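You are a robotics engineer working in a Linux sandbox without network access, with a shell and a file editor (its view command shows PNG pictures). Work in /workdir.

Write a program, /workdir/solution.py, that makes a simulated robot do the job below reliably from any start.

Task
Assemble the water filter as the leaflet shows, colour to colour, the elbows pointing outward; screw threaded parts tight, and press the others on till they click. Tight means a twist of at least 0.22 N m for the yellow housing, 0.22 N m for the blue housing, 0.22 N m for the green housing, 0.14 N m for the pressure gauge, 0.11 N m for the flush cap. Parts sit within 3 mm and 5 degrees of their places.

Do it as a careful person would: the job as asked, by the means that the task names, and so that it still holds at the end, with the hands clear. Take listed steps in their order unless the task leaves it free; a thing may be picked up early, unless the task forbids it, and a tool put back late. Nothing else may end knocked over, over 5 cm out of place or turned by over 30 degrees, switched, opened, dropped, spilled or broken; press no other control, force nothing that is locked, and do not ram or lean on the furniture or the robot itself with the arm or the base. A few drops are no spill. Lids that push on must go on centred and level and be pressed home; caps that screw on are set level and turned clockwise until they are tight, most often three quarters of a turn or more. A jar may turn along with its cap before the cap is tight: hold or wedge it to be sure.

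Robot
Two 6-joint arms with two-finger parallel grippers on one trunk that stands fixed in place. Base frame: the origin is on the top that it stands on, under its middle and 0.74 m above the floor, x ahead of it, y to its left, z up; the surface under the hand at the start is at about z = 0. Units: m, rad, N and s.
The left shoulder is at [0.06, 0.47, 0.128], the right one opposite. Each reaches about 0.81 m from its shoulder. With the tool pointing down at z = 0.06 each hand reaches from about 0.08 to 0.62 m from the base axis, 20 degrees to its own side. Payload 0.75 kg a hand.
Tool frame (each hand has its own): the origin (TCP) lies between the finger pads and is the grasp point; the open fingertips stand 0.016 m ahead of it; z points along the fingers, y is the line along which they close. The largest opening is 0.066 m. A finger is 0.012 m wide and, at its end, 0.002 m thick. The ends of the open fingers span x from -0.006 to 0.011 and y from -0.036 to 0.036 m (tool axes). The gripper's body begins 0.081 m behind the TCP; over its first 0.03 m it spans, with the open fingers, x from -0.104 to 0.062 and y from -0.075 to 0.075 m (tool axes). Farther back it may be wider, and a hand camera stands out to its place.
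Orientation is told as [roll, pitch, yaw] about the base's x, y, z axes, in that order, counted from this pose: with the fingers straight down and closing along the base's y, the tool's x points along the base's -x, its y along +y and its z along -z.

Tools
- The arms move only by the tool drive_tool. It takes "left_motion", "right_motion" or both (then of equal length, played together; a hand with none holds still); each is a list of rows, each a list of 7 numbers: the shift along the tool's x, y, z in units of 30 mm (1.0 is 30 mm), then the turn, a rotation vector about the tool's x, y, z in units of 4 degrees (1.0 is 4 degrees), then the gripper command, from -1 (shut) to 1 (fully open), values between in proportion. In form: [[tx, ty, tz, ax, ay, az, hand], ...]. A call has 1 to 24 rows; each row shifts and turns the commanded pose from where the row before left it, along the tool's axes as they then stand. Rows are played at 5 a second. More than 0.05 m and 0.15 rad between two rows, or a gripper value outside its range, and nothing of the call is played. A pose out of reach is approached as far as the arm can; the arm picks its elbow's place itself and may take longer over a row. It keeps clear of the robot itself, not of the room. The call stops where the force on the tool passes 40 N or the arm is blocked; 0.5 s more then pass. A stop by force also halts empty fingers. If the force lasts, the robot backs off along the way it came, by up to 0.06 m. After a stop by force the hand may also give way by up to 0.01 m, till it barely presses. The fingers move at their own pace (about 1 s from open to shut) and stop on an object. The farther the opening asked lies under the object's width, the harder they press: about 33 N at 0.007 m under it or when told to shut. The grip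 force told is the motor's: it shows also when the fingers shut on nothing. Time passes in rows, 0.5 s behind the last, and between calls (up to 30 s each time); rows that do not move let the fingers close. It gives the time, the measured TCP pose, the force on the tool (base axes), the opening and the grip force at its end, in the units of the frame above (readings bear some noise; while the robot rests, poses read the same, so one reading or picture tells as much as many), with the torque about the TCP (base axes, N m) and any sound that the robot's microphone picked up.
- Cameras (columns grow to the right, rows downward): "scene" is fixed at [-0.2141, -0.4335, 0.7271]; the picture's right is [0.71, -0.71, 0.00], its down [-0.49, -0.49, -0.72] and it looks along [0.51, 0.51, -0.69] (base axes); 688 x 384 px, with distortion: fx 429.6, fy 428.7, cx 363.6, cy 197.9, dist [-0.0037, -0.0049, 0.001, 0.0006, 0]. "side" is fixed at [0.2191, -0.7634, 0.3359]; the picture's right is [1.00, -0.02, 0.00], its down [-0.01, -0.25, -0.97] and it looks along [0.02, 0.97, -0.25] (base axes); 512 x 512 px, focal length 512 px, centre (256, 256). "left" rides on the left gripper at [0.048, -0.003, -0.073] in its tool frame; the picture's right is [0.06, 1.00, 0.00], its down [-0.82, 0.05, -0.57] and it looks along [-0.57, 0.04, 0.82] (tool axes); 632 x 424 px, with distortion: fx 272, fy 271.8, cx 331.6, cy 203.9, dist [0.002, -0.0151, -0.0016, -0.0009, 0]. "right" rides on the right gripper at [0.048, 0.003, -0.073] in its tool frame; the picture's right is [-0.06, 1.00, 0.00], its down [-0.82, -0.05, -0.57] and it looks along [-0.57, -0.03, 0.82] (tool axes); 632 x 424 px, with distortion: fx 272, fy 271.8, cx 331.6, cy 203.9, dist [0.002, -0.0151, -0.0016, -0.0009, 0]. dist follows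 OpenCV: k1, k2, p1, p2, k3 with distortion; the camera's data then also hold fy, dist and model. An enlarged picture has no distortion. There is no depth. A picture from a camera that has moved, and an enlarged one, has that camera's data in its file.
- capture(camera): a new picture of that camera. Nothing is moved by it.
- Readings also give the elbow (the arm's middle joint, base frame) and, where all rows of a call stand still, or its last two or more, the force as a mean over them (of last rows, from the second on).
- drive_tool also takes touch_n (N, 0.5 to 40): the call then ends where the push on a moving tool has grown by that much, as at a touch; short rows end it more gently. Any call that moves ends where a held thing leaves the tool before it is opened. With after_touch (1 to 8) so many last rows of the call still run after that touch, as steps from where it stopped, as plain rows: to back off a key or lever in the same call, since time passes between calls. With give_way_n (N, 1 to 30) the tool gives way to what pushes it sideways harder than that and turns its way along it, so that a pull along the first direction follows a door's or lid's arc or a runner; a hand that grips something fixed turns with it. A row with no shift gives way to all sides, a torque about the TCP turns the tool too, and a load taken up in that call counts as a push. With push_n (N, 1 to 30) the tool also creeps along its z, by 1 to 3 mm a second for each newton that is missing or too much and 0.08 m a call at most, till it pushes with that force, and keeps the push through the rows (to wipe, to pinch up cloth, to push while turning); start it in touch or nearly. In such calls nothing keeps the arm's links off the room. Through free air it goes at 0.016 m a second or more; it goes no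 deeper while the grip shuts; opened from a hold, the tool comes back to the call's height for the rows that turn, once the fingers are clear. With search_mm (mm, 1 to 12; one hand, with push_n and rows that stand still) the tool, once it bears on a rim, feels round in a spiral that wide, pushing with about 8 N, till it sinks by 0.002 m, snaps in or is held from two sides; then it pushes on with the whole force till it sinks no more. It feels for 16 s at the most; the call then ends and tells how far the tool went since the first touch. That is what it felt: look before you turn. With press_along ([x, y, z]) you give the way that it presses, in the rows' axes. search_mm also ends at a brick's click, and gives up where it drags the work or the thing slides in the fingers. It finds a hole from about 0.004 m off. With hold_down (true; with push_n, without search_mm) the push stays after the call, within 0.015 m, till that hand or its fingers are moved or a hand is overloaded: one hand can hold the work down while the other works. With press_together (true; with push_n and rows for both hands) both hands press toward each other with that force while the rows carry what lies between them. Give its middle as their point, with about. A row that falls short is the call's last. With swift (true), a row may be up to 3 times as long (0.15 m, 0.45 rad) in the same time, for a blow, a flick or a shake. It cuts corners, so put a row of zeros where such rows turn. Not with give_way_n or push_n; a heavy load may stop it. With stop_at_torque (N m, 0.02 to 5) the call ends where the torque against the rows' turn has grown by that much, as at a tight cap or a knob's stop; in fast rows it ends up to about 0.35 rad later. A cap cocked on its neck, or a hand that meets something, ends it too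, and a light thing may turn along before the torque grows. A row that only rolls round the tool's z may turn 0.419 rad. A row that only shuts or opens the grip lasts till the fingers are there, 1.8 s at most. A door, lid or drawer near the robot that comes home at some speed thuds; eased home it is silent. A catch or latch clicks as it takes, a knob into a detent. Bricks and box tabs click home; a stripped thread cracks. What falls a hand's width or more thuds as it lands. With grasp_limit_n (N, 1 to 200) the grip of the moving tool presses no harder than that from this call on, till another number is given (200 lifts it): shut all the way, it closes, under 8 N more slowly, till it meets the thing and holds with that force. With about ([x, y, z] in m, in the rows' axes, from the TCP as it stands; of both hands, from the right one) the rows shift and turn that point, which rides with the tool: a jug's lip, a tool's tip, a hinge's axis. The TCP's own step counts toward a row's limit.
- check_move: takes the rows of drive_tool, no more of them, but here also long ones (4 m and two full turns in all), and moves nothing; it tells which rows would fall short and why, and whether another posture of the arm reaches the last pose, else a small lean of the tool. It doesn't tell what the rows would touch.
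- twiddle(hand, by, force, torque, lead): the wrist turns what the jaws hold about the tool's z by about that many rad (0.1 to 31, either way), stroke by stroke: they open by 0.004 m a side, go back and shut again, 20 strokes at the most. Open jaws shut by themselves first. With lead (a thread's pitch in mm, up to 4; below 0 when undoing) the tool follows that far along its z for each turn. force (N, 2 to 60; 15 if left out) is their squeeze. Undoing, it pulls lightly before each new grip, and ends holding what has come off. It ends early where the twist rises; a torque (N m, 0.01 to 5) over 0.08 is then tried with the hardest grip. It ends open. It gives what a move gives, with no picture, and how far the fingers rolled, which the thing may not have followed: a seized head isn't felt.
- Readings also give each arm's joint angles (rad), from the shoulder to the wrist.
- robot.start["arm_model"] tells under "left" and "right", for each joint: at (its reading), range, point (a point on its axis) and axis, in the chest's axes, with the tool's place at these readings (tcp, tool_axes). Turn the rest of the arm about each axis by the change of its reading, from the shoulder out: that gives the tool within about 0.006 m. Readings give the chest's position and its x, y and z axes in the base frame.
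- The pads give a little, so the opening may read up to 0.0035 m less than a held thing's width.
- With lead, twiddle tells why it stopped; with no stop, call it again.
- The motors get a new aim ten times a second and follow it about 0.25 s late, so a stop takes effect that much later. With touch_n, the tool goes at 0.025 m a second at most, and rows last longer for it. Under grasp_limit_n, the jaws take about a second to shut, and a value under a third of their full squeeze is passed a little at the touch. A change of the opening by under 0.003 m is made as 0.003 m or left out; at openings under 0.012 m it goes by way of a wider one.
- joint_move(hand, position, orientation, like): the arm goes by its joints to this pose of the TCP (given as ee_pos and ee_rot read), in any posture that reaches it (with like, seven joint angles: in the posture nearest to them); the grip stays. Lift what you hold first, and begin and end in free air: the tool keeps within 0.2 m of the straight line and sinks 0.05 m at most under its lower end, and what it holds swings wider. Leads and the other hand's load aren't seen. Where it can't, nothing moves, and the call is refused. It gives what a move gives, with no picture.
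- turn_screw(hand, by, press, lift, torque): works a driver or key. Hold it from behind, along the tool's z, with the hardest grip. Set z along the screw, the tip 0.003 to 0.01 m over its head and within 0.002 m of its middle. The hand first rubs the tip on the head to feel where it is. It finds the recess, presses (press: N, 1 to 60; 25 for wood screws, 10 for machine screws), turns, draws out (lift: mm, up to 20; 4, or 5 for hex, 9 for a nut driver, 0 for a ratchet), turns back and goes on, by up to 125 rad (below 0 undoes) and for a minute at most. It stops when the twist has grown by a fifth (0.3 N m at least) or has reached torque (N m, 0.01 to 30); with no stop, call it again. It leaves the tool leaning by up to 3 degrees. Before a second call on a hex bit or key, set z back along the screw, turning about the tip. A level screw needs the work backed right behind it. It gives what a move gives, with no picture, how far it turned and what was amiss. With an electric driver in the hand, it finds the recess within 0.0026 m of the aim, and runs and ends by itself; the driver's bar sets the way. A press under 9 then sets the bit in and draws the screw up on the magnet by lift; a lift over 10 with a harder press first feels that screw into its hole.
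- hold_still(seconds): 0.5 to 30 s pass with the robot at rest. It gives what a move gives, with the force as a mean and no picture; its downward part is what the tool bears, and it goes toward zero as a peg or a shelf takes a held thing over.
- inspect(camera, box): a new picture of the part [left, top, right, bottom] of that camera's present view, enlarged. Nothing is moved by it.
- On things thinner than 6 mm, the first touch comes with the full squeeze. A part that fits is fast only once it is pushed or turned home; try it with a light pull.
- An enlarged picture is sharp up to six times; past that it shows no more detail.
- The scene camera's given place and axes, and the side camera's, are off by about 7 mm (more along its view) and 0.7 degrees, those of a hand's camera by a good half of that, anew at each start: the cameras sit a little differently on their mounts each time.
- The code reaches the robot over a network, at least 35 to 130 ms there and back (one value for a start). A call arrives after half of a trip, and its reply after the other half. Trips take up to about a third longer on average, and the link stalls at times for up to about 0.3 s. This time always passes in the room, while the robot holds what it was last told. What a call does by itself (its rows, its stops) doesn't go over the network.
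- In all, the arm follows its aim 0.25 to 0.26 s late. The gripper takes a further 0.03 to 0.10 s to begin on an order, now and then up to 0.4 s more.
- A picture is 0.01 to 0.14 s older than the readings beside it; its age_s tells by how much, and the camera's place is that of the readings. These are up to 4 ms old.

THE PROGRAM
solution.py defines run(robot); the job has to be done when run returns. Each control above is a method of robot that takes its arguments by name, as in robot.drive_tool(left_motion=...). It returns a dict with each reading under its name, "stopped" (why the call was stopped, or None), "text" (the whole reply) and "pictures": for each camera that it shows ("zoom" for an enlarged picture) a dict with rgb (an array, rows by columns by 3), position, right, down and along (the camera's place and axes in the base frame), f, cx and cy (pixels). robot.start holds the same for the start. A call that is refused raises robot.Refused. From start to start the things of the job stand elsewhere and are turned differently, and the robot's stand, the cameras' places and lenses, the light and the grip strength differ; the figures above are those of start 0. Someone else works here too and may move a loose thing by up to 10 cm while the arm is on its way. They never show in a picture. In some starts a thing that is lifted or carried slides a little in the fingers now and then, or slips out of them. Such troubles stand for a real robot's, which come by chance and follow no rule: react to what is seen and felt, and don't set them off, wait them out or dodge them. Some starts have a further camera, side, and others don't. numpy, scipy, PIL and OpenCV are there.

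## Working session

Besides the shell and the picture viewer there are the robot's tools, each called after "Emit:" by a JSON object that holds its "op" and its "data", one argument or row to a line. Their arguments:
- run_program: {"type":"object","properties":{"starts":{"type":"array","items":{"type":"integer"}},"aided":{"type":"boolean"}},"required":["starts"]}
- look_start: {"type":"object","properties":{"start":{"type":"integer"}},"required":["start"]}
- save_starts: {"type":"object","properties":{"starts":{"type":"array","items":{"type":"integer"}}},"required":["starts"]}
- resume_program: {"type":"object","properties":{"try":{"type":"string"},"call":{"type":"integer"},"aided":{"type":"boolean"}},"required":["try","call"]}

Start 0 reads:
t: 0.0
left_ee_pos: [0.2953, 0.3819, 0.2577]
left_ee_rot: [0.005, 0.011, -0.002]
left_ft_force: [-0.6, 1.4, 0.1]
left_torque: [-0.04, -0.03, 0.01]
left_opening: 0.0659
left_finger_force: 0.0
left_joint angles: [0.36, -0.344, 0.0, 1.826, -0.002, 1.674, 0.358]
left_elbow: [0.0181, 0.4859, 0.4311]
right_ee_pos: [0.2881, 0.0037, 0.2214]
right_ee_rot: [-0.018, 0.007, 0.005]
right_ft_force: [-0.8, -0.7, -0.7]
right_torque: [0.04, 0.01, 0.01]
right_opening: 0.0659
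right_finger_force: 0.0
right_joint angles: [1.122, 0.831, 0.0, 0.274, 0.0, 2.056, 1.117]
right_elbow: [0.173, -0.2339, 0.286]
chest position: [0.0001, -0.0001, 0.1282]
chest axes: [[1.0, 0.0, 0.0], [0.0, 1.0, 0.0], [0.0, 0.0, 1.0]]
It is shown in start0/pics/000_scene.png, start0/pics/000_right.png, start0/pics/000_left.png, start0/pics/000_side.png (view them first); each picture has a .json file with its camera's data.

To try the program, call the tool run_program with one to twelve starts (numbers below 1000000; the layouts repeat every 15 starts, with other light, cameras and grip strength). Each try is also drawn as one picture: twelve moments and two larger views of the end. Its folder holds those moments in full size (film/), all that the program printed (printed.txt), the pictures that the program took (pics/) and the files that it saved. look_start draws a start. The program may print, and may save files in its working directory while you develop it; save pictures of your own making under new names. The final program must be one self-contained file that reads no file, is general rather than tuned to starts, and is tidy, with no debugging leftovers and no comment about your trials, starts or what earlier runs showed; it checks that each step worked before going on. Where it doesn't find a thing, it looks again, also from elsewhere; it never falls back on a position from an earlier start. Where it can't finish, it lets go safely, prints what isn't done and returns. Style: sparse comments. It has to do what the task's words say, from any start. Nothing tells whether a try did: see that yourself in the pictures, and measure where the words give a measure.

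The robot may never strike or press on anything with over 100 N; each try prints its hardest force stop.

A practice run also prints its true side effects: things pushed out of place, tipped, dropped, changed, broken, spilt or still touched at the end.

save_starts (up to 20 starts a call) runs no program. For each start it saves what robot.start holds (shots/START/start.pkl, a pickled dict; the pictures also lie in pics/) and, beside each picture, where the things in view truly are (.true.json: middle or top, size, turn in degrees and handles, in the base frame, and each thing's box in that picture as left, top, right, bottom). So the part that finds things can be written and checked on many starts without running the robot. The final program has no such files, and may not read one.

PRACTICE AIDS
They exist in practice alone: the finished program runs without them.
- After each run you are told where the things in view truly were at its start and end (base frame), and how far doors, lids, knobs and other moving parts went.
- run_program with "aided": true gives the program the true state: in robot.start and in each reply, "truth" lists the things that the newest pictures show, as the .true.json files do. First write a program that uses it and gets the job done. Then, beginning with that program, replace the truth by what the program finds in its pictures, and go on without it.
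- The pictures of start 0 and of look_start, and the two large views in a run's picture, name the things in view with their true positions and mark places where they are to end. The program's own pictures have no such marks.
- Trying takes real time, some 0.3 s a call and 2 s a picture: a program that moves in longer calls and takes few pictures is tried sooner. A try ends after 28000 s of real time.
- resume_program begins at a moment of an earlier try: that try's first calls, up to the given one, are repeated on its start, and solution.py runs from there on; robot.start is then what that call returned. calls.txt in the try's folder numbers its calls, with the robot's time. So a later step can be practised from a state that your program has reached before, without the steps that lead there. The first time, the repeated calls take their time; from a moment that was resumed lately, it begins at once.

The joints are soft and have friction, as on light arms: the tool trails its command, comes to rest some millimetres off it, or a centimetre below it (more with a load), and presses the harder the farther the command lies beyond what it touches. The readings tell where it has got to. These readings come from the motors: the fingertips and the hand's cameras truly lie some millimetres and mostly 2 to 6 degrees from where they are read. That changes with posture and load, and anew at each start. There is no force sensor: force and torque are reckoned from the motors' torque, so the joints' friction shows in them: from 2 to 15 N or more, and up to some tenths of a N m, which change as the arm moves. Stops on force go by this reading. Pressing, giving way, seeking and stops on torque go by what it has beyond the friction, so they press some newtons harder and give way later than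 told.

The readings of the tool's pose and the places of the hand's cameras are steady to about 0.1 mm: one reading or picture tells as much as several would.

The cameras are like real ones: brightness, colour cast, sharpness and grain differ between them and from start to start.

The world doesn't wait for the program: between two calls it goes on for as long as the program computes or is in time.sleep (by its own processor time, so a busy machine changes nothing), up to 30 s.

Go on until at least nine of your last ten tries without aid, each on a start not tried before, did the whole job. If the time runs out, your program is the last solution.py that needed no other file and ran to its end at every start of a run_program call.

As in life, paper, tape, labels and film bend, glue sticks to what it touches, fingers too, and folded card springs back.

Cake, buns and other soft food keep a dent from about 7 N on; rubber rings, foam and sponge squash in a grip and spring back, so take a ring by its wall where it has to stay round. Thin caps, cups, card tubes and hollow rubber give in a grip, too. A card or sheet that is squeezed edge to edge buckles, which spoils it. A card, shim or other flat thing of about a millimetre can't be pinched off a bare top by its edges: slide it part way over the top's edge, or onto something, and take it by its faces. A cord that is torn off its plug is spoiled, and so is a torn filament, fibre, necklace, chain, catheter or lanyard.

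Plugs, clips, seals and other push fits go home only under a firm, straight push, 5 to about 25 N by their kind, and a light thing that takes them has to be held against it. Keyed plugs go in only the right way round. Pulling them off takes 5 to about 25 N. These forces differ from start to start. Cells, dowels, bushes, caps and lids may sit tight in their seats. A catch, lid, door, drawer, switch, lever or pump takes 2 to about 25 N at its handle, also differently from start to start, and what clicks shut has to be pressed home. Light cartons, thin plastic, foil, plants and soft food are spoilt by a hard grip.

```bash
cd /workdir; ls -laR . | head -50; for f in start0/pics/*.json; do echo $f; cat $f; echo; done; nproc; python3 -V
```

```text
.:
total 16
drwxr-xr-x  4 agent agent 4096 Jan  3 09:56 .
drwxr-xr-x 22 root  root  4096 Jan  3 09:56 ..
drwxr-xr-x  2 agent agent 4096 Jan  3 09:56 pics
drwxr-xr-x  3 agent agent 4096 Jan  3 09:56 start0

./pics:
total 8
drwxr-xr-x 2 agent agent 4096 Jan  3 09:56 .
drwxr-xr-x 4 agent agent 4096 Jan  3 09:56 ..

./start0:
total 12
drwxr-xr-x 3 agent agent 4096 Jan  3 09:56 .
drwxr-xr-x 4 agent agent 4096 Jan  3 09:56 ..
drwxr-xr-x 2 agent agent 4096 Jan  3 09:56 pics

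./start0/pics:
total 1584
drwxr-xr-x 2 agent agent   4096 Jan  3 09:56 .
drwxr-xr-x 3 agent agent   4096 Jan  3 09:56 ..
-rw-r--r-- 1 agent agent    277 Jan  1  1970 000_left.json
-rw-r--r-- 1 agent agent 345973 Jan  1  1970 000_left.png
-rw-r--r-- 1 agent agent    279 Jan  1  1970 000_right.json
-rw-r--r-- 1 agent agent 354702 Jan  1  1970 000_right.png
-rw-r--r-- 1 agent agent    277 Jan  1  1970 000_scene.json
-rw-r--r-- 1 agent agent 457608 Jan  1  1970 000_scene.png
-rw-r--r-- 1 agent agent    198 Jan  1  1970 000_side.json
-rw-r--r-- 1 agent agent 432497 Jan  1  1970 000_side.png
start0/pics/000_left.json
{"position": [0.2482, 0.3776, 0.3304], "right": [-0.0604, 0.9981, 0.0074], "down": [0.8227, 0.0456, 0.5666], "along": [0.5652, 0.0403, -0.8239], "f": 272.0, "cx": 331.6, "cy": 203.9, "fy": 271.8, "dist": [0.002, -0.0151, -0.0016, -0.0009, 0], "model": "radial", "age_s": 0.122}
start0/pics/000_right.json
{"position": [0.2417, 0.0079, 0.2939], "right": [0.0533, 0.9984, -0.0168], "down": [0.8211, -0.0343, 0.5699], "along": [0.5683, -0.0442, -0.8216], "f": 272.0, "cx": 331.6, "cy": 203.9, "fy": 271.8, "dist": [0.002, -0.0151, -0.0016, -0.0009, 0], "model": "radial", "age_s": 0.103}
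start0/pics/000_scene.json
{"position": [-0.2141, -0.4335, 0.7271], "right": [0.7051, -0.7091, 0.0], "down": [-0.492, -0.4892, -0.7202], "along": [0.5107, 0.5078, -0.6938], "f": 429.6, "cx": 363.6, "cy": 197.9, "fy": 428.7, "dist": [-0.0037, -0.0049, 0.001, 0.0006, 0], "model": "radial", "age_s": 0.109}
start0/pics/000_side.json
{"position": [0.2191, -0.7634, 0.3359], "right": [0.9997, -0.0241, 0.0], "down": [-0.006, -0.2489, -0.9685], "along": [0.0233, 0.9682, -0.2489], "f": 511.8, "cx": 256.0, "cy": 256.0, "age_s": 0.121}
2
Python 3.13.15
```

View /workdir/start0/pics/000_scene.png

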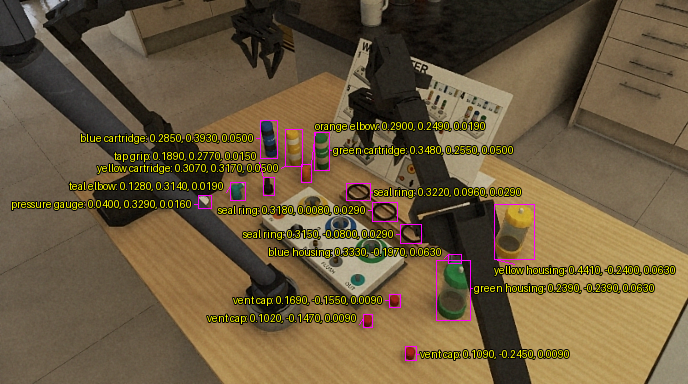

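View /workdir/start0/pics/000_right.png

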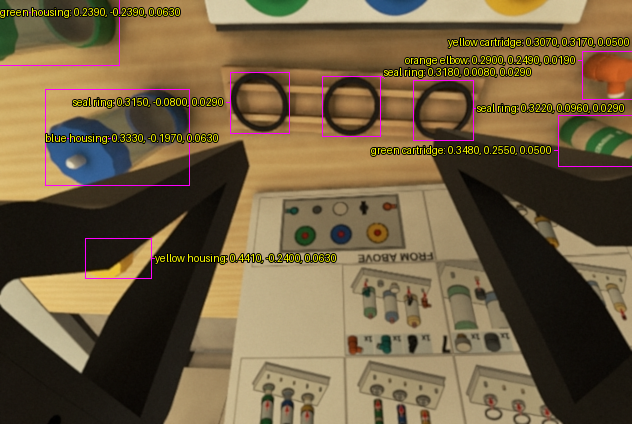

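View /workdir/start0/pics/000_left.png

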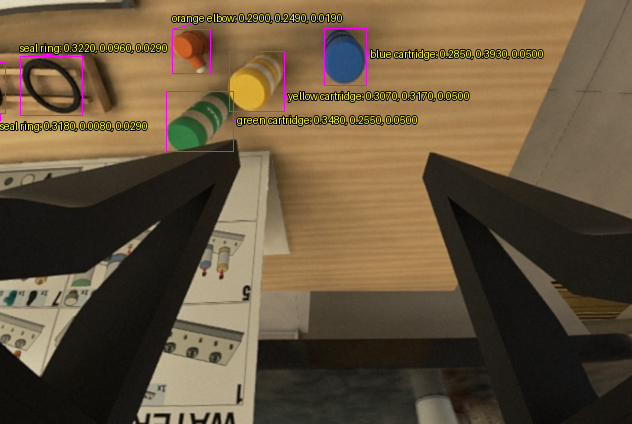

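View /workdir/start0/pics/000_side.png

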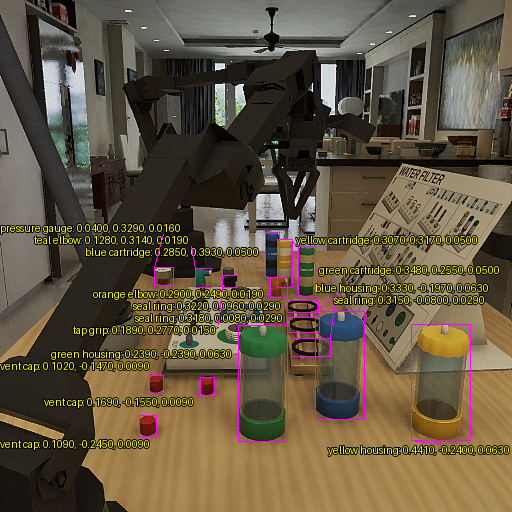

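Emit:
{"op": "save_starts", "data": {
  "starts": [0,1,2,3,4,5,6,7,8,9,10,11,12,13,14]
}}

```text
shots/0: start.pkl, pics/000_scene.true.json, pics/000_right.true.json, pics/000_left.true.json, pics/000_side.true.json
shots/1: start.pkl, pics/000_scene.true.json, pics/000_right.true.json, pics/000_left.true.json, pics/000_side.true.json
shots/2: start.pkl, pics/000_scene.true.json, pics/000_right.true.json, pics/000_left.true.json, pics/000_side.true.json
shots/3: start.pkl, pics/000_scene.true.json, pics/000_right.true.json, pics/000_left.true.json, pics/000_side.true.json
shots/4: start.pkl, pics/000_scene.true.json, pics/000_right.true.json, pics/000_left.true.json, pics/000_side.true.json
shots/5: start.pkl, pics/000_scene.true.json, pics/000_right.true.json, pics/000_left.true.json, pics/000_side.true.json
shots/6: start.pkl, pics/000_scene.true.json, pics/000_right.true.json, pics/000_left.true.json, pics/000_side.true.json
shots/7: start.pkl, pics/000_scene.true.json, pics/000_right.true.json, pics/000_left.true.json, pics/000_side.true.json
shots/8: start.pkl, pics/000_scene.true.json, pics/000_right.true.json, pics/000_left.true.json, pics/000_side.true.json
shots/9: start.pkl, pics/000_scene.true.json, pics/000_right.true.json, pics/000_left.true.json, pics/000_side.true.json
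shots/10: start.pkl, pics/000_scene.true.json, pics/000_right.true.json, pics/000_left.true.json, pics/000_side.true.json
shots/11: start.pkl, pics/000_scene.true.json, pics/000_right.true.json, pics/000_left.true.json, pics/000_side.true.json
shots/12: start.pkl, pics/000_scene.true.json, pics/000_right.true.json, pics/000_left.true.json, pics/000_side.true.json
shots/13: start.pkl, pics/000_scene.true.json, pics/000_right.true.json, pics/000_left.true.json, pics/000_side.true.json
shots/14: start.pkl, pics/000_scene.true.json, pics/000_right.true.json, pics/000_left.true.json, pics/000_side.true.json
```

```bash
cd /workdir; ls -la shots/0 shots/0/pics; cat shots/0/pics/000_scene.true.json; echo; python3 -c "
import pickle
d=pickle.load(open('shots/0/start.pkl','rb'))
for k,v in d.items():
    if k=='pictures':
        for c,p in v.items(): print(c,{a:(b if a!='rgb' else b.shape) for a,b in p.items()})
    else: print(k,':',v)
"; pip list 2>/dev/null; free -g
```

```text
shots/0:
total 3132
drwxr-xr-x  3 agent agent    4096 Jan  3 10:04 .
drwxr-xr-x 17 agent agent    4096 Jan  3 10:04 ..
drwxr-xr-x  2 agent agent    4096 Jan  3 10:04 pics
-rw-r--r--  1 agent agent 3192142 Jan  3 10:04 start.pkl

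shots/0/pics:
total 1588
drwxr-xr-x 2 agent agent   4096 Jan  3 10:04 .
drwxr-xr-x 3 agent agent   4096 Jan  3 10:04 ..
-rw-r--r-- 1 agent agent    277 Jan  1  1970 000_left.json
-rw-r--r-- 1 agent agent 350310 Jan  1  1970 000_left.png
-rw-r--r-- 1 agent agent   2454 Jan  1  1970 000_left.true.json
-rw-r--r-- 1 agent agent    279 Jan  1  1970 000_right.json
-rw-r--r-- 1 agent agent 350439 Jan  1  1970 000_right.png
-rw-r--r-- 1 agent agent   2543 Jan  1  1970 000_right.true.json
-rw-r--r-- 1 agent agent    277 Jan  1  1970 000_scene.json
-rw-r--r-- 1 agent agent 456772 Jan  1  1970 000_scene.png
-rw-r--r-- 1 agent agent   2756 Jan  1  1970 000_scene.true.json
-rw-r--r-- 1 agent agent    198 Jan  1  1970 000_side.json
-rw-r--r-- 1 agent agent 419665 Jan  1  1970 000_side.png
-rw-r--r-- 1 agent agent   2756 Jan  1  1970 000_side.true.json
{"time_s": 0.0, "things": [{"name": "seal ring", "centre": [0.322, 0.096, 0.029], "size": [0.055, 0.055, 0.004], "yaw": -92.0, "tilt": 0, "foot_top_z": [0.027, 0.031], "box": [346, 183, 370, 200]}, {"name": "seal ring", "centre": [0.318, 0.008, 0.029], "size": [0.055, 0.055, 0.004], "yaw": -92.0, "tilt": 0, "foot_top_z": [0.027, 0.031], "box": [372, 202, 397, 221]}, {"name": "seal ring", "centre": [0.315, -0.08, 0.029], "size": [0.055, 0.055, 0.004], "yaw": -92.0, "tilt": 0, "foot_top_z": [0.027, 0.031], "box": [400, 224, 421, 243]}, {"name": "yellow cartridge", "centre": [0.307, 0.317, 0.05], "size": [0.032, 0.032, 0.1], "yaw": -81.0, "tilt": 0, "foot_top_z": [0.0, 0.1], "box": [285, 129, 302, 166]}, {"name": "yellow housing", "centre": [0.441, -0.24, 0.063], "size": [0.054, 0.054, 0.126], "yaw": -72.0, "tilt": 0, "foot_top_z": [0.0, 0.126], "box": [494, 204, 534, 259]}, {"name": "vent cap", "centre": [0.102, -0.147, 0.009], "size": [0.018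, 0.018, 0.017], "yaw": -88.0, "tilt": 0, "foot_top_z": [0.0, 0.017], "box": [363, 314, 372, 327]}, {"name": "blue cartridge", "centre": [0.285, 0.393, 0.05], "size": [0.032, 0.032, 0.1], "yaw": -59.0, "tilt": 0, "foot_top_z": [0.0, 0.1], "box": [260, 120, 277, 158]}, {"name": "blue housing", "centre": [0.333, -0.197, 0.063], "size": [0.054, 0.054, 0.126], "yaw": -58.0, "tilt": 0, "foot_top_z": [0.0, 0.126], "box": [448, 254, 461, 263]}, {"name": "vent cap", "centre": [0.169, -0.155, 0.009], "size": [0.018, 0.018, 0.017], "yaw": -122.0, "tilt": 0, "foot_top_z": [0.0, 0.017], "box": [389, 294, 400, 307]}, {"name": "green cartridge", "centre": [0.348, 0.255, 0.05], "size": [0.032, 0.032, 0.1], "yaw": -99.0, "tilt": 0, "foot_top_z": [0.0, 0.1], "box": [314, 132, 329, 170]}, {"name": "green housing", "centre": [0.239, -0.239, 0.063], "size": [0.054, 0.054, 0.126], "yaw": -88.0, "tilt": 0, "foot_top_z": [0.0, 0.126], "box": [436, 260, 470, 320]}, {"name": "vent cap", "centre": [0.109, -0.245, 0.009], "size": [0.018, 0.018, 0.017], "yaw": -108.0, "tilt": 0, "foot_top_z": [0.0, 0.017], "box": [405, 346, 416, 360]}, {"name": "orange elbow", "centre": [0.29, 0.249, 0.019], "size": [0.036, 0.024, 0.037], "yaw": -155.0, "tilt": 0, "foot_top_z": [0.0, 0.037], "box": [301, 164, 311, 182]}, {"name": "teal elbow", "centre": [0.128, 0.314, 0.019], "size": [0.036, 0.024, 0.037], "yaw": 6.0, "tilt": 0, "foot_top_z": [0.0, 0.037], "box": [230, 182, 245, 200]}, {"name": "tap grip", "centre": [0.189, 0.277, 0.015], "size": [0.024, 0.04, 0.03], "yaw": -37.0, "tilt": 0, "foot_top_z": [0.0, 0.03], "box": [263, 177, 274, 195]}, {"name": "pressure gauge", "centre": [0.04, 0.329, 0.016], "size": [0.04, 0.04, 0.032], "yaw": -70.0, "tilt": 0, "foot_top_z": [0.0, 0.032], "box": [198, 195, 211, 208]}]}
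stopped : None
text : t: 0.0
left_ee_pos: [0.2953, 0.3819, 0.2577]
left_ee_rot: [0.005, 0.011, -0.002]
left_ft_force: [-0.6, 1.4, 0.1]
left_torque: [-0.04, -0.03, 0.01]
left_opening: 0.0659
left_finger_force: 0.0
left_joint angles: [0.36, -0.344, 0.0, 1.826, -0.002, 1.674, 0.358]
left_elbow: [0.0181, 0.4859, 0.4311]
right_ee_pos: [0.2881, 0.0037, 0.2214]
right_ee_rot: [-0.018, 0.007, 0.005]
right_ft_force: [-0.8, -0.7, -0.7]
right_torque: [0.04, 0.01, 0.01]
right_opening: 0.0659
right_finger_force: 0.0
right_joint angles: [1.122, 0.831, 0.0, 0.274, 0.0, 2.056, 1.117]
right_elbow: [0.173, -0.2339, 0.286]
chest position: [0.0001, -0.0001, 0.1282]
chest axes: [[1.0, 0.0, 0.0], [0.0, 1.0, 0.0], [0.0, 0.0, 1.0]]
t : 0.0
left_ee_pos : [0.2953, 0.3819, 0.2577]
left_ee_rot : [0.005, 0.011, -0.002]
left_ft_force : [-0.6, 1.4, 0.1]
left_torque : [-0.04, -0.03, 0.01]
left_opening : 0.0659
left_finger_force : 0.0
left_joint angles : [0.36, -0.344, 0.0, 1.826, -0.002, 1.674, 0.358]
left_elbow : [0.0181, 0.4859, 0.4311]
right_ee_pos : [0.2881, 0.0037, 0.2214]
right_ee_rot : [-0.018, 0.007, 0.005]
right_ft_force : [-0.8, -0.7, -0.7]
right_torque : [0.04, 0.01, 0.01]
right_opening : 0.0659
right_finger_force : 0.0
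right_joint angles : [1.122, 0.831, 0.0, 0.274, 0.0, 2.056, 1.117]
right_elbow : [0.173, -0.2339, 0.286]
chest position : [0.0001, -0.0001, 0.1282]
chest axes : [[1.0, 0.0, 0.0], [0.0, 1.0, 0.0], [0.0, 0.0, 1.0]]
scene {'position': array([-0.2141, -0.4335,  0.7271]), 'right': array([ 0.7051, -0.7091,  0.    ]), 'down': array([-0.492 , -0.4892, -0.7202]), 'along': array([ 0.5107,  0.5078, -0.6938]), 'f': 429.6, 'cx': 363.6, 'cy': 197.9, 'fy': 428.7, 'dist': array([-0.0037, -0.0049,  0.001 ,  0.0006,  0.    ]), 'model': 'radial', 'age_s': 0.109, 'rgb': (384, 688, 3)}
right {'position': array([0.2417, 0.0079, 0.2939]), 'right': array([ 0.0533,  0.9984, -0.0168]), 'down': array([ 0.8211, -0.0343,  0.5699]), 'along': array([ 0.5683, -0.0442, -0.8216]), 'f': 272.0, 'cx': 331.6, 'cy': 203.9, 'fy': 271.8, 'dist': array([ 0.002 , -0.0151, -0.0016, -0.0009,  0.    ]), 'model': 'radial', 'age_s': 0.103, 'rgb': (424, 632, 3)}
left {'position': array([0.2482, 0.3776, 0.3304]), 'right': array([-0.0604,  0.9981,  0.0074]), 'down': array([0.8227, 0.0456, 0.5666]), 'along': array([ 0.5652,  0.0403, -0.8239]), 'f': 272.0, 'cx': 331.6, 'cy': 203.9, 'fy': 271.8, 'dist': array([ 0.002 , -0.0151, -0.0016, -0.0009,  0.    ]), 'model': 'radial', 'age_s': 0.122, 'rgb': (424, 632, 3)}
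side {'position': array([ 0.2191, -0.7634,  0.3359]), 'right': array([ 0.9997, -0.0241,  0.    ]), 'down': array([-0.006 , -0.2489, -0.9685]), 'along': array([ 0.0233,  0.9682, -0.2489]), 'f': 511.8, 'cx': 256.0, 'cy': 256.0, 'age_s': 0.121, 'rgb': (512, 512, 3)}
arm_model : {'left': {'at': [0.35989, -0.34348, 0.0, 1.82474, -0.0014, 1.6736, 0.35797], 'range': [[-3.05433, 3.05433], [-1.81514, 1.22173], [0.0, 0.0], [0.03491, 3.10669], [-3.05433, 3.05433], [-1.8326, 2.19911], [-3.05433, 3.05433]], 'point': [[0.06, 0.47, -0.048], [0.06, 0.47, 0.0], [0.06, 0.47, 0.0], [0.0179, 0.4858, 0.3026], [0.2043, 0.4157, 0.3204], [0.2976, 0.3806, 0.3294], [0.2963, 0.3813, 0.2246]], 'axis': [[0.0, 0.0, -1.0], [0.3521, 0.9359, 0.0], [0.0, 0.0, 0.0], [0.3521, 0.9359, 0.0], [-0.9322, 0.3507, -0.0894], [0.352, 0.936, 0.0014], [0.0119, -0.006, 0.9999]], 'slides': [False, False, False, False, False, False, False], 'tcp': [0.2953, 0.3818, 0.1297], 'tool_axes': [[-0.9999, 0.0009, 0.0112], [0.001, 1.0, 0.006], [-0.0112, 0.006, -0.9999]]}, 'right': {'at': [1.12207, 0.83043, 0.0, 0.27384, 0.00035, 2.056, 1.11684], 'range': [[-3.05433, 3.05433], [-1.81514, 1.22173], [0.0, 0.0], [0.03491, 3.10669], [-3.05433, 3.05433], [-1.8326, 2.19911], [-3.05433, 3.05433]], 'point': [[0.06, -0.47, -0.048], [0.06, -0.47, 0.0], [0.06, -0.47, 0.0], [0.1735, -0.2342, 0.1584], [0.251, -0.0733, 0.2484], [0.2897, 0.0072, 0.2934], [0.2888, 0.0054, 0.1886]], 'axis': [[0.0, 0.0, 1.0], [-0.901, 0.4338, 0.0], [0.0, 0.0, 0.0], [-0.901, 0.4338, 0.0], [0.3874, 0.8048, 0.4498], [-0.9011, 0.4336, 0.0003], [-0.0084, -0.0167, -0.9998]], 'slides': [False, False, False, False, False, False, False], 'tcp': [0.2881, 0.0038, 0.0936], 'tool_axes': [[-1.0, -0.0046, 0.0077], [-0.0048, 0.9999, -0.0167], [-0.0076, -0.0167, -0.9998]]}}
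               total        used        free      shared  buff/cache   available
Mem:               3           0           3           0           0           3
Swap:              0           0           0
```

```bash
cd /workdir; python3 -c "
import numpy, scipy, cv2, PIL; print(numpy.__version__, scipy.__version__, cv2.__version__, PIL.__version__)
import importlib
for m in ['matplotlib','sklearn','torch','numba','skimage']:
    try: importlib.import_module(m); print(m,'ok')
    except Exception as e: print(m,'no')
"; which gcc g++ cc; python3 - <<'E'
import cv2,numpy as np
ims=[cv2.imread(f'shots/{i}/pics/000_scene.png') for i in range(15)]
print([i.shape for i in ims])
for k in range(2):
    sub=ims[k*8:k*8+8]
    while len(sub)<8: sub.append(np.zeros_like(ims[0]))
    g=np.vstack([np.hstack(sub[i*2:i*2+2]) for i in range(4)])
    cv2.imwrite(f'pics/scenes{k}.png',g)
E
```

```text
2.3.5 1.16.1 4.12.0 12.3.0
matplotlib no
sklearn no
torch no
numba no
skimage no
[(384, 688, 3), (384, 688, 3), (384, 688, 3), (384, 688, 3), (384, 688, 3), (384, 688, 3), (384, 688, 3), (384, 688, 3), (384, 688, 3), (384, 688, 3), (384, 688, 3), (384, 688, 3), (384, 688, 3), (384, 688, 3), (384, 688, 3)]which: no gcc in (/usr/local/sbin:/usr/local/bin:/usr/sbin:/usr/bin:/sbin:/bin)
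which: no g++ in (/usr/local/sbin:/usr/local/bin:/usr/sbin:/usr/bin:/sbin:/bin)
which: no cc in (/usr/local/sbin:/usr/local/bin:/usr/sbin:/usr/bin:/sbin:/bin)
```

View /workdir/pics/scenes0.png

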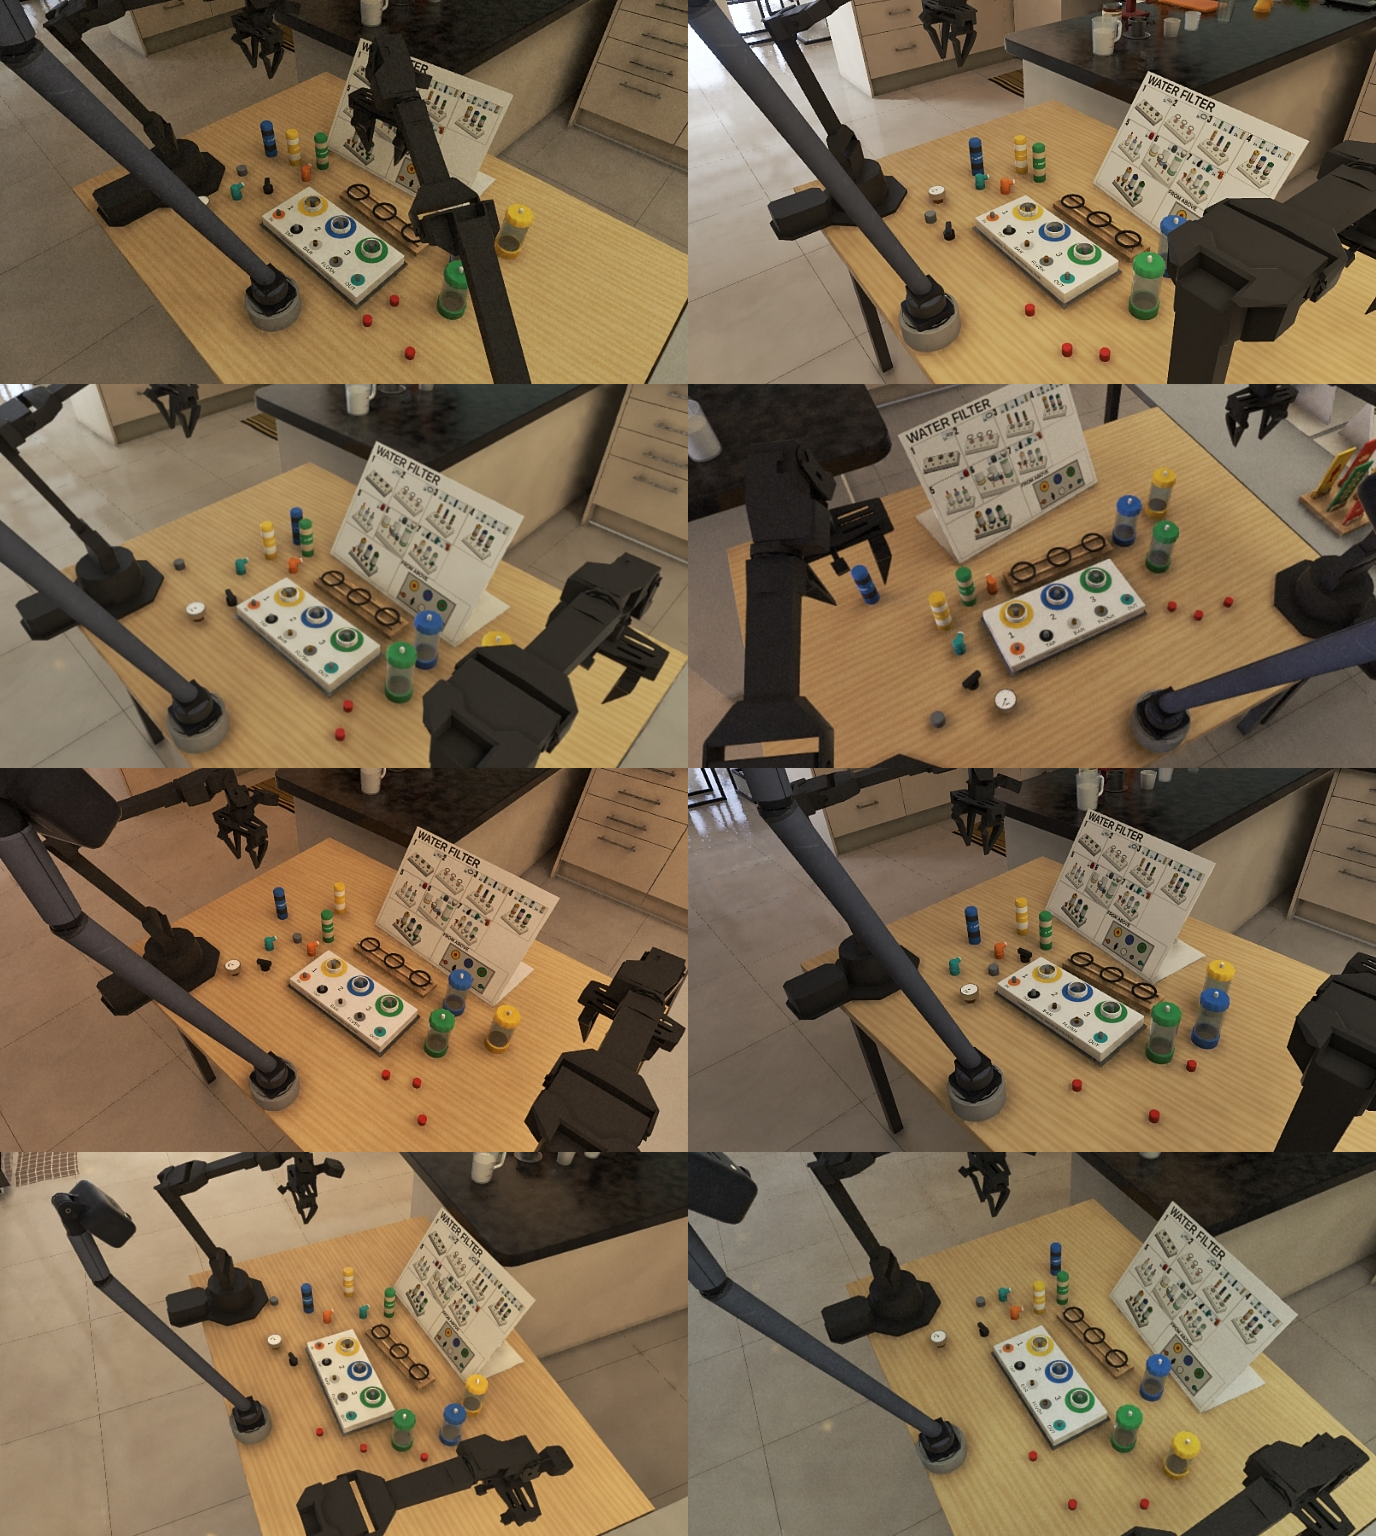

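View /workdir/pics/scenes1.png

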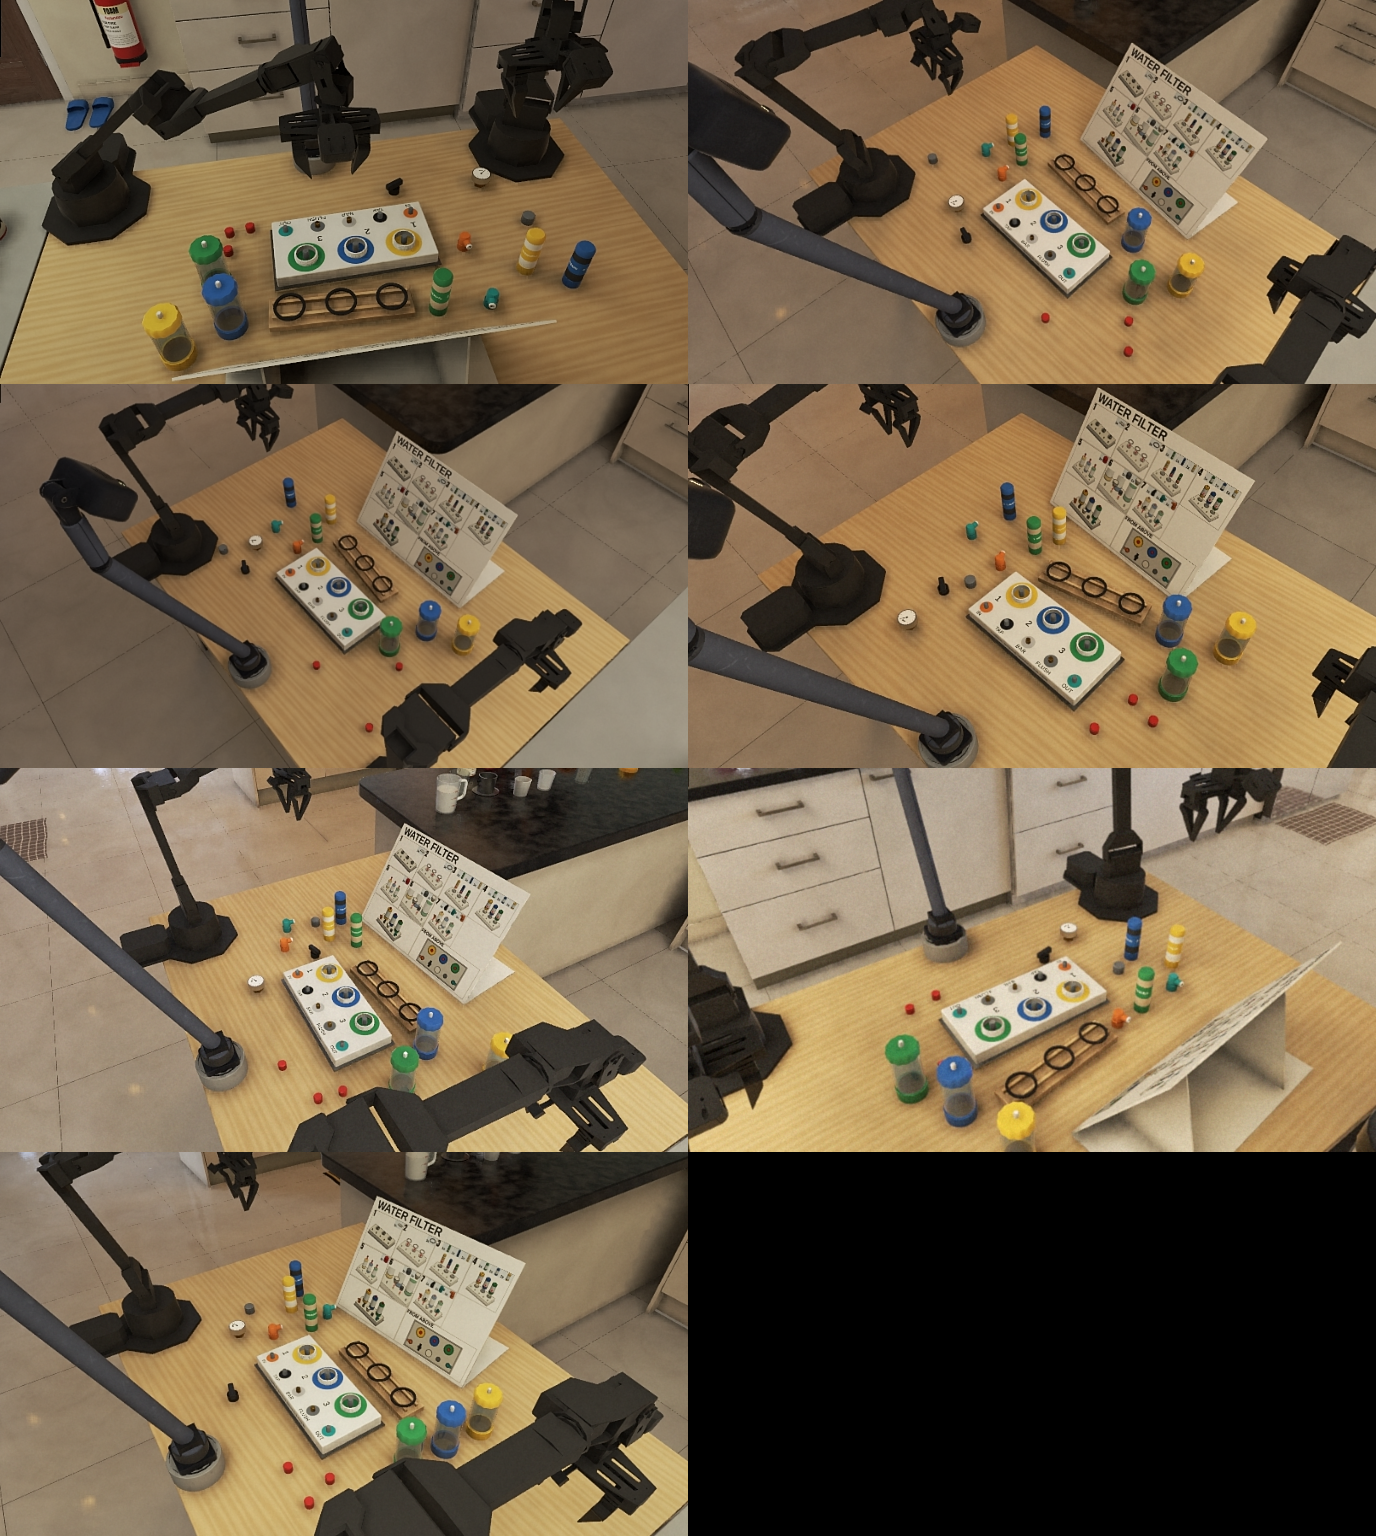

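```bash
cd /workdir; python3 - <<'E'
import json,glob,pickle,collections
allt=collections.defaultdict(list)
for i in range(15):
    th={}
    for f in glob.glob(f'shots/{i}/pics/*.true.json'):
        for t in json.load(open(f))['things']:
            th[(t['name'],tuple(t['centre']))]=t
    d=pickle.load(open(f'shots/{i}/start.pkl','rb'))
    print(i,d['left_ee_pos'],d['right_ee_pos'],d['pictures']['scene']['position'],d['pictures']['scene']['f'],d['pictures']['left']['f'],d['pictures']['right']['f'],'side' in d['pictures'] and d['pictures']['side']['position'], len(th))
    for k,t in th.items(): allt[k[0]].append((i,t['centre'],t['yaw'],t['size'],t['foot_top_z'],[x for x in t if x not in('name','centre','size','yaw','tilt','foot_top_z','box')]))
for n,l in allt.items():
    print(n,l[0][3],l[0][4],l[0][5])
    print('   ',' '.join(f"{i}:({c[0]:.3f},{c[1]:.3f},{y:.0f})" for i,c,y,*_ in l))
    print('   sizes',set(tuple(x[3]) for x in l), set(tuple(x[4]) for x in l))
E
cat > solution.py <<'E'
def run(robot):
    r=robot.inspect(camera='scene',box=[400,60,630,230])
    r=robot.inspect(camera='scene',box=[440,80,540,160])
    r=robot.inspect(camera='scene',box=[510,100,610,190])
    r=robot.inspect(camera='scene',box=[405,115,520,200])
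    r=robot.inspect(camera='scene',box=[460,150,560,230])
    r=robot.inspect(camera='scene',box=[270,180,440,310])
    r=robot.inspect(camera='scene',box=[220,120,370,250])
    r=robot.inspect(camera='side',box=[130,220,330,420])
    print(r.keys())
    print(r['text'])
    print({k:v for k,v in r['pictures']['zoom'].items() if k!='rgb'}, r['pictures']['zoom']['rgb'].shape)
    print(dir(robot))
E
```

```text
0 [0.2953, 0.3819, 0.2577] [0.2881, 0.0037, 0.2214] [-0.2141 -0.4335  0.7271] 429.6 272.0 272.0 [ 0.2191 -0.7634  0.3359] 16
1 [0.2725, 0.3182, 0.3497] [0.3952, -0.4698, 0.2032] [-0.2174 -0.5917  0.6844] 502.3 272.0 272.0 [-0.1606  1.0882  0.5254] 16
2 [0.308, 0.4638, 0.3307] [0.395, -0.4698, 0.2024] [-0.1674 -0.5666  0.7917] 507.6 272.0 272.0 [ 0.8398 -1.0346  0.6933] 16
3 [0.2642, 0.3733, 0.3493] [0.3953, -0.4706, 0.203] [-0.2038  0.3282  0.8868] 504.9 272.0 272.0 [ 0.1291 -1.2849  0.4443] 16
4 [0.2856, 0.3892, 0.2682] [0.3952, -0.4688, 0.2029] [-0.2099 -0.4259  0.8482] 429.7 272.0 272.0 [0.5257 0.7947 0.5548] 16
5 [0.3204, 0.3476, 0.2834] [0.3947, -0.4705, 0.2025] [-0.295  -0.4763  0.7095] 484.9 272.0 272.0 [0.1026 1.1305 0.624 ] 16
6 [0.2951, 0.4025, 0.3087] [0.3955, -0.471, 0.2031] [-1.1000e-03 -7.7980e-01  1.1787e+00] 531.7 272.0 272.0 [ 0.0492 -0.8629  0.5028] 16
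7 [0.3052, 0.3329, 0.3262] [0.3947, -0.4691, 0.2026] [-0.0243 -0.51    0.9309] 465.3 272.0 272.0 [0.1573 0.8591 0.4331] 16
8 [0.3069, 0.3377, 0.3091] [0.2893, 0.0035, 0.222] [ 0.909  -0.0486  0.7656] 507.4 272.0 272.0 [-0.0946  0.8238  0.435 ] 16
9 [0.2844, 0.3902, 0.2681] [0.3955, -0.4697, 0.2033] [-0.1185 -0.3804  0.9415] 444.5 272.0 272.0 [-0.3678 -0.6439  0.3661] 16
10 [0.3646, 0.4369, 0.2549] [0.3948, -0.4711, 0.2027] [-0.176  -0.6383  1.2022] 531.7 272.0 272.0 [ 0.8425 -1.081   0.5973] 16
11 [0.3169, 0.4821, 0.2725] [0.3949, -0.469, 0.2028] [-0.1061 -0.3701  0.9334] 520.9 272.0 272.0 [0.1968 0.9108 0.3548] 16
12 [0.3803, 0.4671, 0.3115] [0.3949, -0.4698, 0.2024] [-0.0068 -0.6216  0.8261] 456.2 272.0 272.0 [-0.4357  0.4902  0.5299] 16
13 [0.3359, 0.4214, 0.318] [0.3952, -0.4697, 0.2029] [ 0.9356 -0.3596  0.7518] 531.7 272.0 272.0 [-0.3866  0.505   0.4267] 16
14 [0.322, 0.4265, 0.2953] [0.3949, -0.4704, 0.2028] [-0.0329 -0.6074  0.7998] 479.6 272.0 272.0 [ 0.8687 -0.6616  0.4707] 16
seal ring [0.055, 0.055, 0.004] [0.027, 0.031] []
    0:(0.322,0.096,-92) 0:(0.318,0.008,-92) 0:(0.315,-0.080,-92) 1:(0.421,0.106,-91) 1:(0.420,0.018,-91) 1:(0.418,-0.070,-91) 2:(0.428,0.116,-91) 2:(0.426,0.028,-91) 2:(0.425,-0.060,-91) 3:(0.407,0.071,-89) 3:(0.409,-0.017,-89) 3:(0.410,-0.105,-89) 4:(0.445,0.124,-93) 4:(0.440,0.036,-93) 4:(0.436,-0.052,-93) 5:(0.415,0.117,-88) 5:(0.417,0.029,-88) 5:(0.420,-0.059,-88) 6:(0.422,0.154,-77) 6:(0.442,0.068,-77) 6:(0.461,-0.018,-77) 7:(0.442,0.184,-85) 7:(0.449,0.096,-85) 7:(0.456,0.009,-85) 8:(0.422,0.083,-94) 8:(0.415,-0.005,-94) 8:(0.409,-0.092,-94) 9:(0.469,0.162,-97) 9:(0.459,0.074,-97) 9:(0.449,-0.013,-97) 10:(0.433,0.150,-97) 10:(0.422,0.063,-97) 10:(0.412,-0.025,-97) 11:(0.417,0.123,-76) 11:(0.438,0.037,-76) 11:(0.459,-0.048,-76) 12:(0.407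,0.108,-84) 12:(0.416,0.020,-84) 12:(0.425,-0.068,-84) 13:(0.421,0.099,-82) 13:(0.434,0.012,-82) 13:(0.446,-0.075,-82) 14:(0.419,0.086,-90) 14:(0.420,-0.002,-90) 14:(0.420,-0.090,-90)
   sizes {(0.055, 0.055, 0.004)} {(0.027, 0.031)}
yellow cartridge [0.032, 0.032, 0.1] [0.0, 0.1] []
    0:(0.307,0.317,-81) 1:(0.438,0.328,-97) 2:(0.397,0.316,-78) 3:(0.378,0.265,-91) 4:(0.516,0.308,-56) 5:(0.425,0.337,-86) 6:(0.403,0.361,-109) 7:(0.384,0.266,-100) 8:(0.390,0.348,-54) 9:(0.433,0.334,-84) 10:(0.464,0.270,-82) 11:(0.504,0.203,-103) 12:(0.387,0.294,-90) 13:(0.333,0.393,-97) 14:(0.377,0.339,-108)
   sizes {(0.032, 0.032, 0.1)} {(0.0, 0.1)}
yellow housing [0.054, 0.054, 0.126] [0.0, 0.126] []
    0:(0.441,-0.240,-72) 1:(0.426,-0.273,-107) 2:(0.453,-0.302,-56) 3:(0.448,-0.307,-109) 4:(0.413,-0.290,-59) 5:(0.499,-0.182,-95) 6:(0.545,-0.158,-74) 7:(0.409,-0.278,-113) 8:(0.449,-0.277,-111) 9:(0.410,-0.270,-71) 10:(0.452,-0.290,-73) 11:(0.510,-0.256,-69) 12:(0.501,-0.281,-108) 13:(0.548,-0.145,-52) 14:(0.512,-0.228,-119)
   sizes {(0.054, 0.054, 0.126)} {(0.0, 0.126)}
vent cap [0.018, 0.018, 0.017] [0.0, 0.017] []
    0:(0.102,-0.147,-88) 0:(0.169,-0.155,-122) 0:(0.109,-0.245,-108) 1:(0.155,-0.080,-75) 1:(0.148,-0.190,-118) 1:(0.189,-0.236,-116) 2:(0.216,-0.155,-74) 2:(0.164,-0.188,-54) 2:(0.295,-0.311,-70) 3:(0.196,-0.171,-98) 3:(0.153,-0.207,-81) 3:(0.150,-0.283,-118) 4:(0.178,-0.155,-88) 4:(0.207,-0.216,-75) 4:(0.149,-0.273,-57) 5:(0.139,-0.113,-117) 5:(0.324,-0.239,-59) 5:(0.181,-0.253,-55) 6:(0.154,-0.083,-65) 6:(0.368,-0.246,-98) 6:(0.240,-0.167,-70) 7:(0.161,-0.107,-109) 7:(0.179,-0.238,-94) 7:(0.304,-0.310,-127) 8:(0.196,-0.196,-91) 8:(0.191,-0.155,-111) 8:(0.244,-0.198,-75) 9:(0.137,-0.116,-97) 9:(0.262,-0.245,-114) 9:(0.212,-0.286,-60) 10:(0.131,-0.096,-127) 10:(0.287,-0.232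,-113) 10:(0.128,-0.303,-87) 11:(0.297,-0.182,-77) 11:(0.289,-0.236,-114) 11:(0.204,-0.166,-70) 12:(0.113,-0.050,-96) 12:(0.199,-0.168,-110) 12:(0.148,-0.158,-81) 13:(0.138,-0.090,-77) 13:(0.146,-0.150,-59) 13:(0.318,-0.160,-101) 14:(0.141,-0.097,-60) 14:(0.195,-0.162,-107) 14:(0.139,-0.183,-110)
   sizes {(0.018, 0.018, 0.017)} {(0.0, 0.017)}
blue cartridge [0.032, 0.032, 0.1] [0.0, 0.1] []
    0:(0.285,0.393,-59) 1:(0.344,0.391,-95) 2:(0.488,0.315,-90) 3:(0.511,0.380,-69) 4:(0.382,0.419,-112) 5:(0.310,0.397,-74) 6:(0.264,0.342,-124) 7:(0.501,0.378,-117) 8:(0.435,0.418,-114) 9:(0.523,0.296,-95) 10:(0.412,0.405,-122) 11:(0.480,0.348,-106) 12:(0.450,0.347,-78) 13:(0.261,0.336,-122) 14:(0.425,0.394,-87)
   sizes {(0.032, 0.032, 0.1)} {(0.0, 0.1)}
blue housing [0.054, 0.054, 0.126] [0.0, 0.126] []
    0:(0.333,-0.197,-58) 1:(0.437,-0.164,-84) 2:(0.408,-0.178,-106) 3:(0.409,-0.188,-98) 4:(0.435,-0.158,-64) 5:(0.410,-0.219,-107) 6:(0.454,-0.214,-113) 7:(0.483,-0.098,-79) 8:(0.409,-0.193,-79) 9:(0.423,-0.120,-73) 10:(0.411,-0.200,-108) 11:(0.463,-0.146,-63) 12:(0.409,-0.157,-79) 13:(0.420,-0.178,-98) 14:(0.424,-0.222,-87)
   sizes {(0.054, 0.054, 0.126)} {(0.0, 0.126)}
green cartridge [0.032, 0.032, 0.1] [0.0, 0.1] []
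    0:(0.348,0.255,-99) 1:(0.448,0.265,-92) 2:(0.471,0.259,-76) 3:(0.411,0.198,-87) 4:(0.403,0.246,-118) 5:(0.421,0.244,-66) 6:(0.484,0.233,-83) 7:(0.456,0.267,-74) 8:(0.444,0.162,-84) 9:(0.402,0.262,-98) 10:(0.387,0.237,-90) 11:(0.444,0.224,-72) 12:(0.442,0.234,-120) 13:(0.401,0.240,-76) 14:(0.385,0.244,-113)
   sizes {(0.032, 0.032, 0.1)} {(0.0, 0.1)}
green housing [0.054, 0.054, 0.126] [0.0, 0.126] []
    0:(0.239,-0.239,-88) 1:(0.318,-0.204,-99) 2:(0.310,-0.196,-79) 3:(0.309,-0.214,-106) 4:(0.311,-0.192,-85) 5:(0.313,-0.175,-112) 6:(0.337,-0.183,-62) 7:(0.350,-0.172,-111) 8:(0.321,-0.217,-85) 9:(0.324,-0.210,-106) 10:(0.306,-0.173,-83) 11:(0.370,-0.222,-118) 12:(0.310,-0.216,-112) 13:(0.332,-0.225,-98) 14:(0.338,-0.213,-110)
   sizes {(0.054, 0.054, 0.126)} {(0.0, 0.126)}
orange elbow [0.036, 0.024, 0.037] [0.0, 0.037] []
    0:(0.290,0.249,-155) 1:(0.354,0.271,154) 2:(0.406,0.228,157) 3:(0.418,0.143,178) 4:(0.337,0.238,174) 5:(0.316,0.299,-176) 6:(0.307,0.280,-157) 7:(0.320,0.277,165) 8:(0.324,0.252,-177) 9:(0.331,0.255,-173) 10:(0.320,0.239,-176) 11:(0.357,0.248,-151) 12:(0.264,0.307,-178) 13:(0.415,0.172,-161) 14:(0.295,0.265,170)
   sizes {(0.036, 0.024, 0.037)} {(0.0, 0.037)}
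teal elbow [0.036, 0.024, 0.037] [0.0, 0.037] []
    0:(0.128,0.314,6) 1:(0.318,0.330,-18) 2:(0.312,0.316,3) 3:(0.313,0.256,-33) 4:(0.273,0.341,-7) 5:(0.199,0.328,18) 6:(0.413,0.257,25) 7:(0.324,0.355,-9) 8:(0.458,0.253,-23) 9:(0.354,0.352,-14) 10:(0.318,0.344,-19) 11:(0.376,0.367,9) 12:(0.301,0.383,-7) 13:(0.398,0.335,6) 14:(0.447,0.260,-8)
   sizes {(0.036, 0.024, 0.037)} {(0.0, 0.037)}
tap grip [0.024, 0.04, 0.03] [0.0, 0.03] []
    0:(0.189,0.277,-37) 1:(0.153,0.207,-31) 2:(0.228,0.239,-12) 3:(0.227,0.265,19) 4:(0.209,0.290,27) 5:(0.344,0.241,7) 6:(0.160,0.160,11) 7:(0.218,0.266,10) 8:(0.138,0.156,24) 9:(0.136,0.164,-12) 10:(0.158,0.273,-27) 11:(0.218,0.286,-31) 12:(0.320,0.244,16) 13:(0.161,0.165,12) 14:(0.125,0.131,-15)
   sizes {(0.024, 0.04, 0.03)} {(0.0, 0.03)}
pressure gauge [0.04, 0.04, 0.032] [0.0, 0.032] []
    0:(0.040,0.329,-70) 1:(0.202,0.346,-88) 2:(0.146,0.249,-79) 3:(0.158,0.226,-91) 4:(0.144,0.337,-117) 5:(0.158,0.221,-63) 6:(0.131,0.238,-120) 7:(0.106,0.290,-117) 8:(0.150,0.347,-99) 9:(0.177,0.255,-67) 10:(0.232,0.326,-91) 11:(0.111,0.269,-75) 12:(0.141,0.196,-112) 13:(0.124,0.260,-73) 14:(0.219,0.320,-112)
   sizes {(0.04, 0.04, 0.032)} {(0.0, 0.032)}
```

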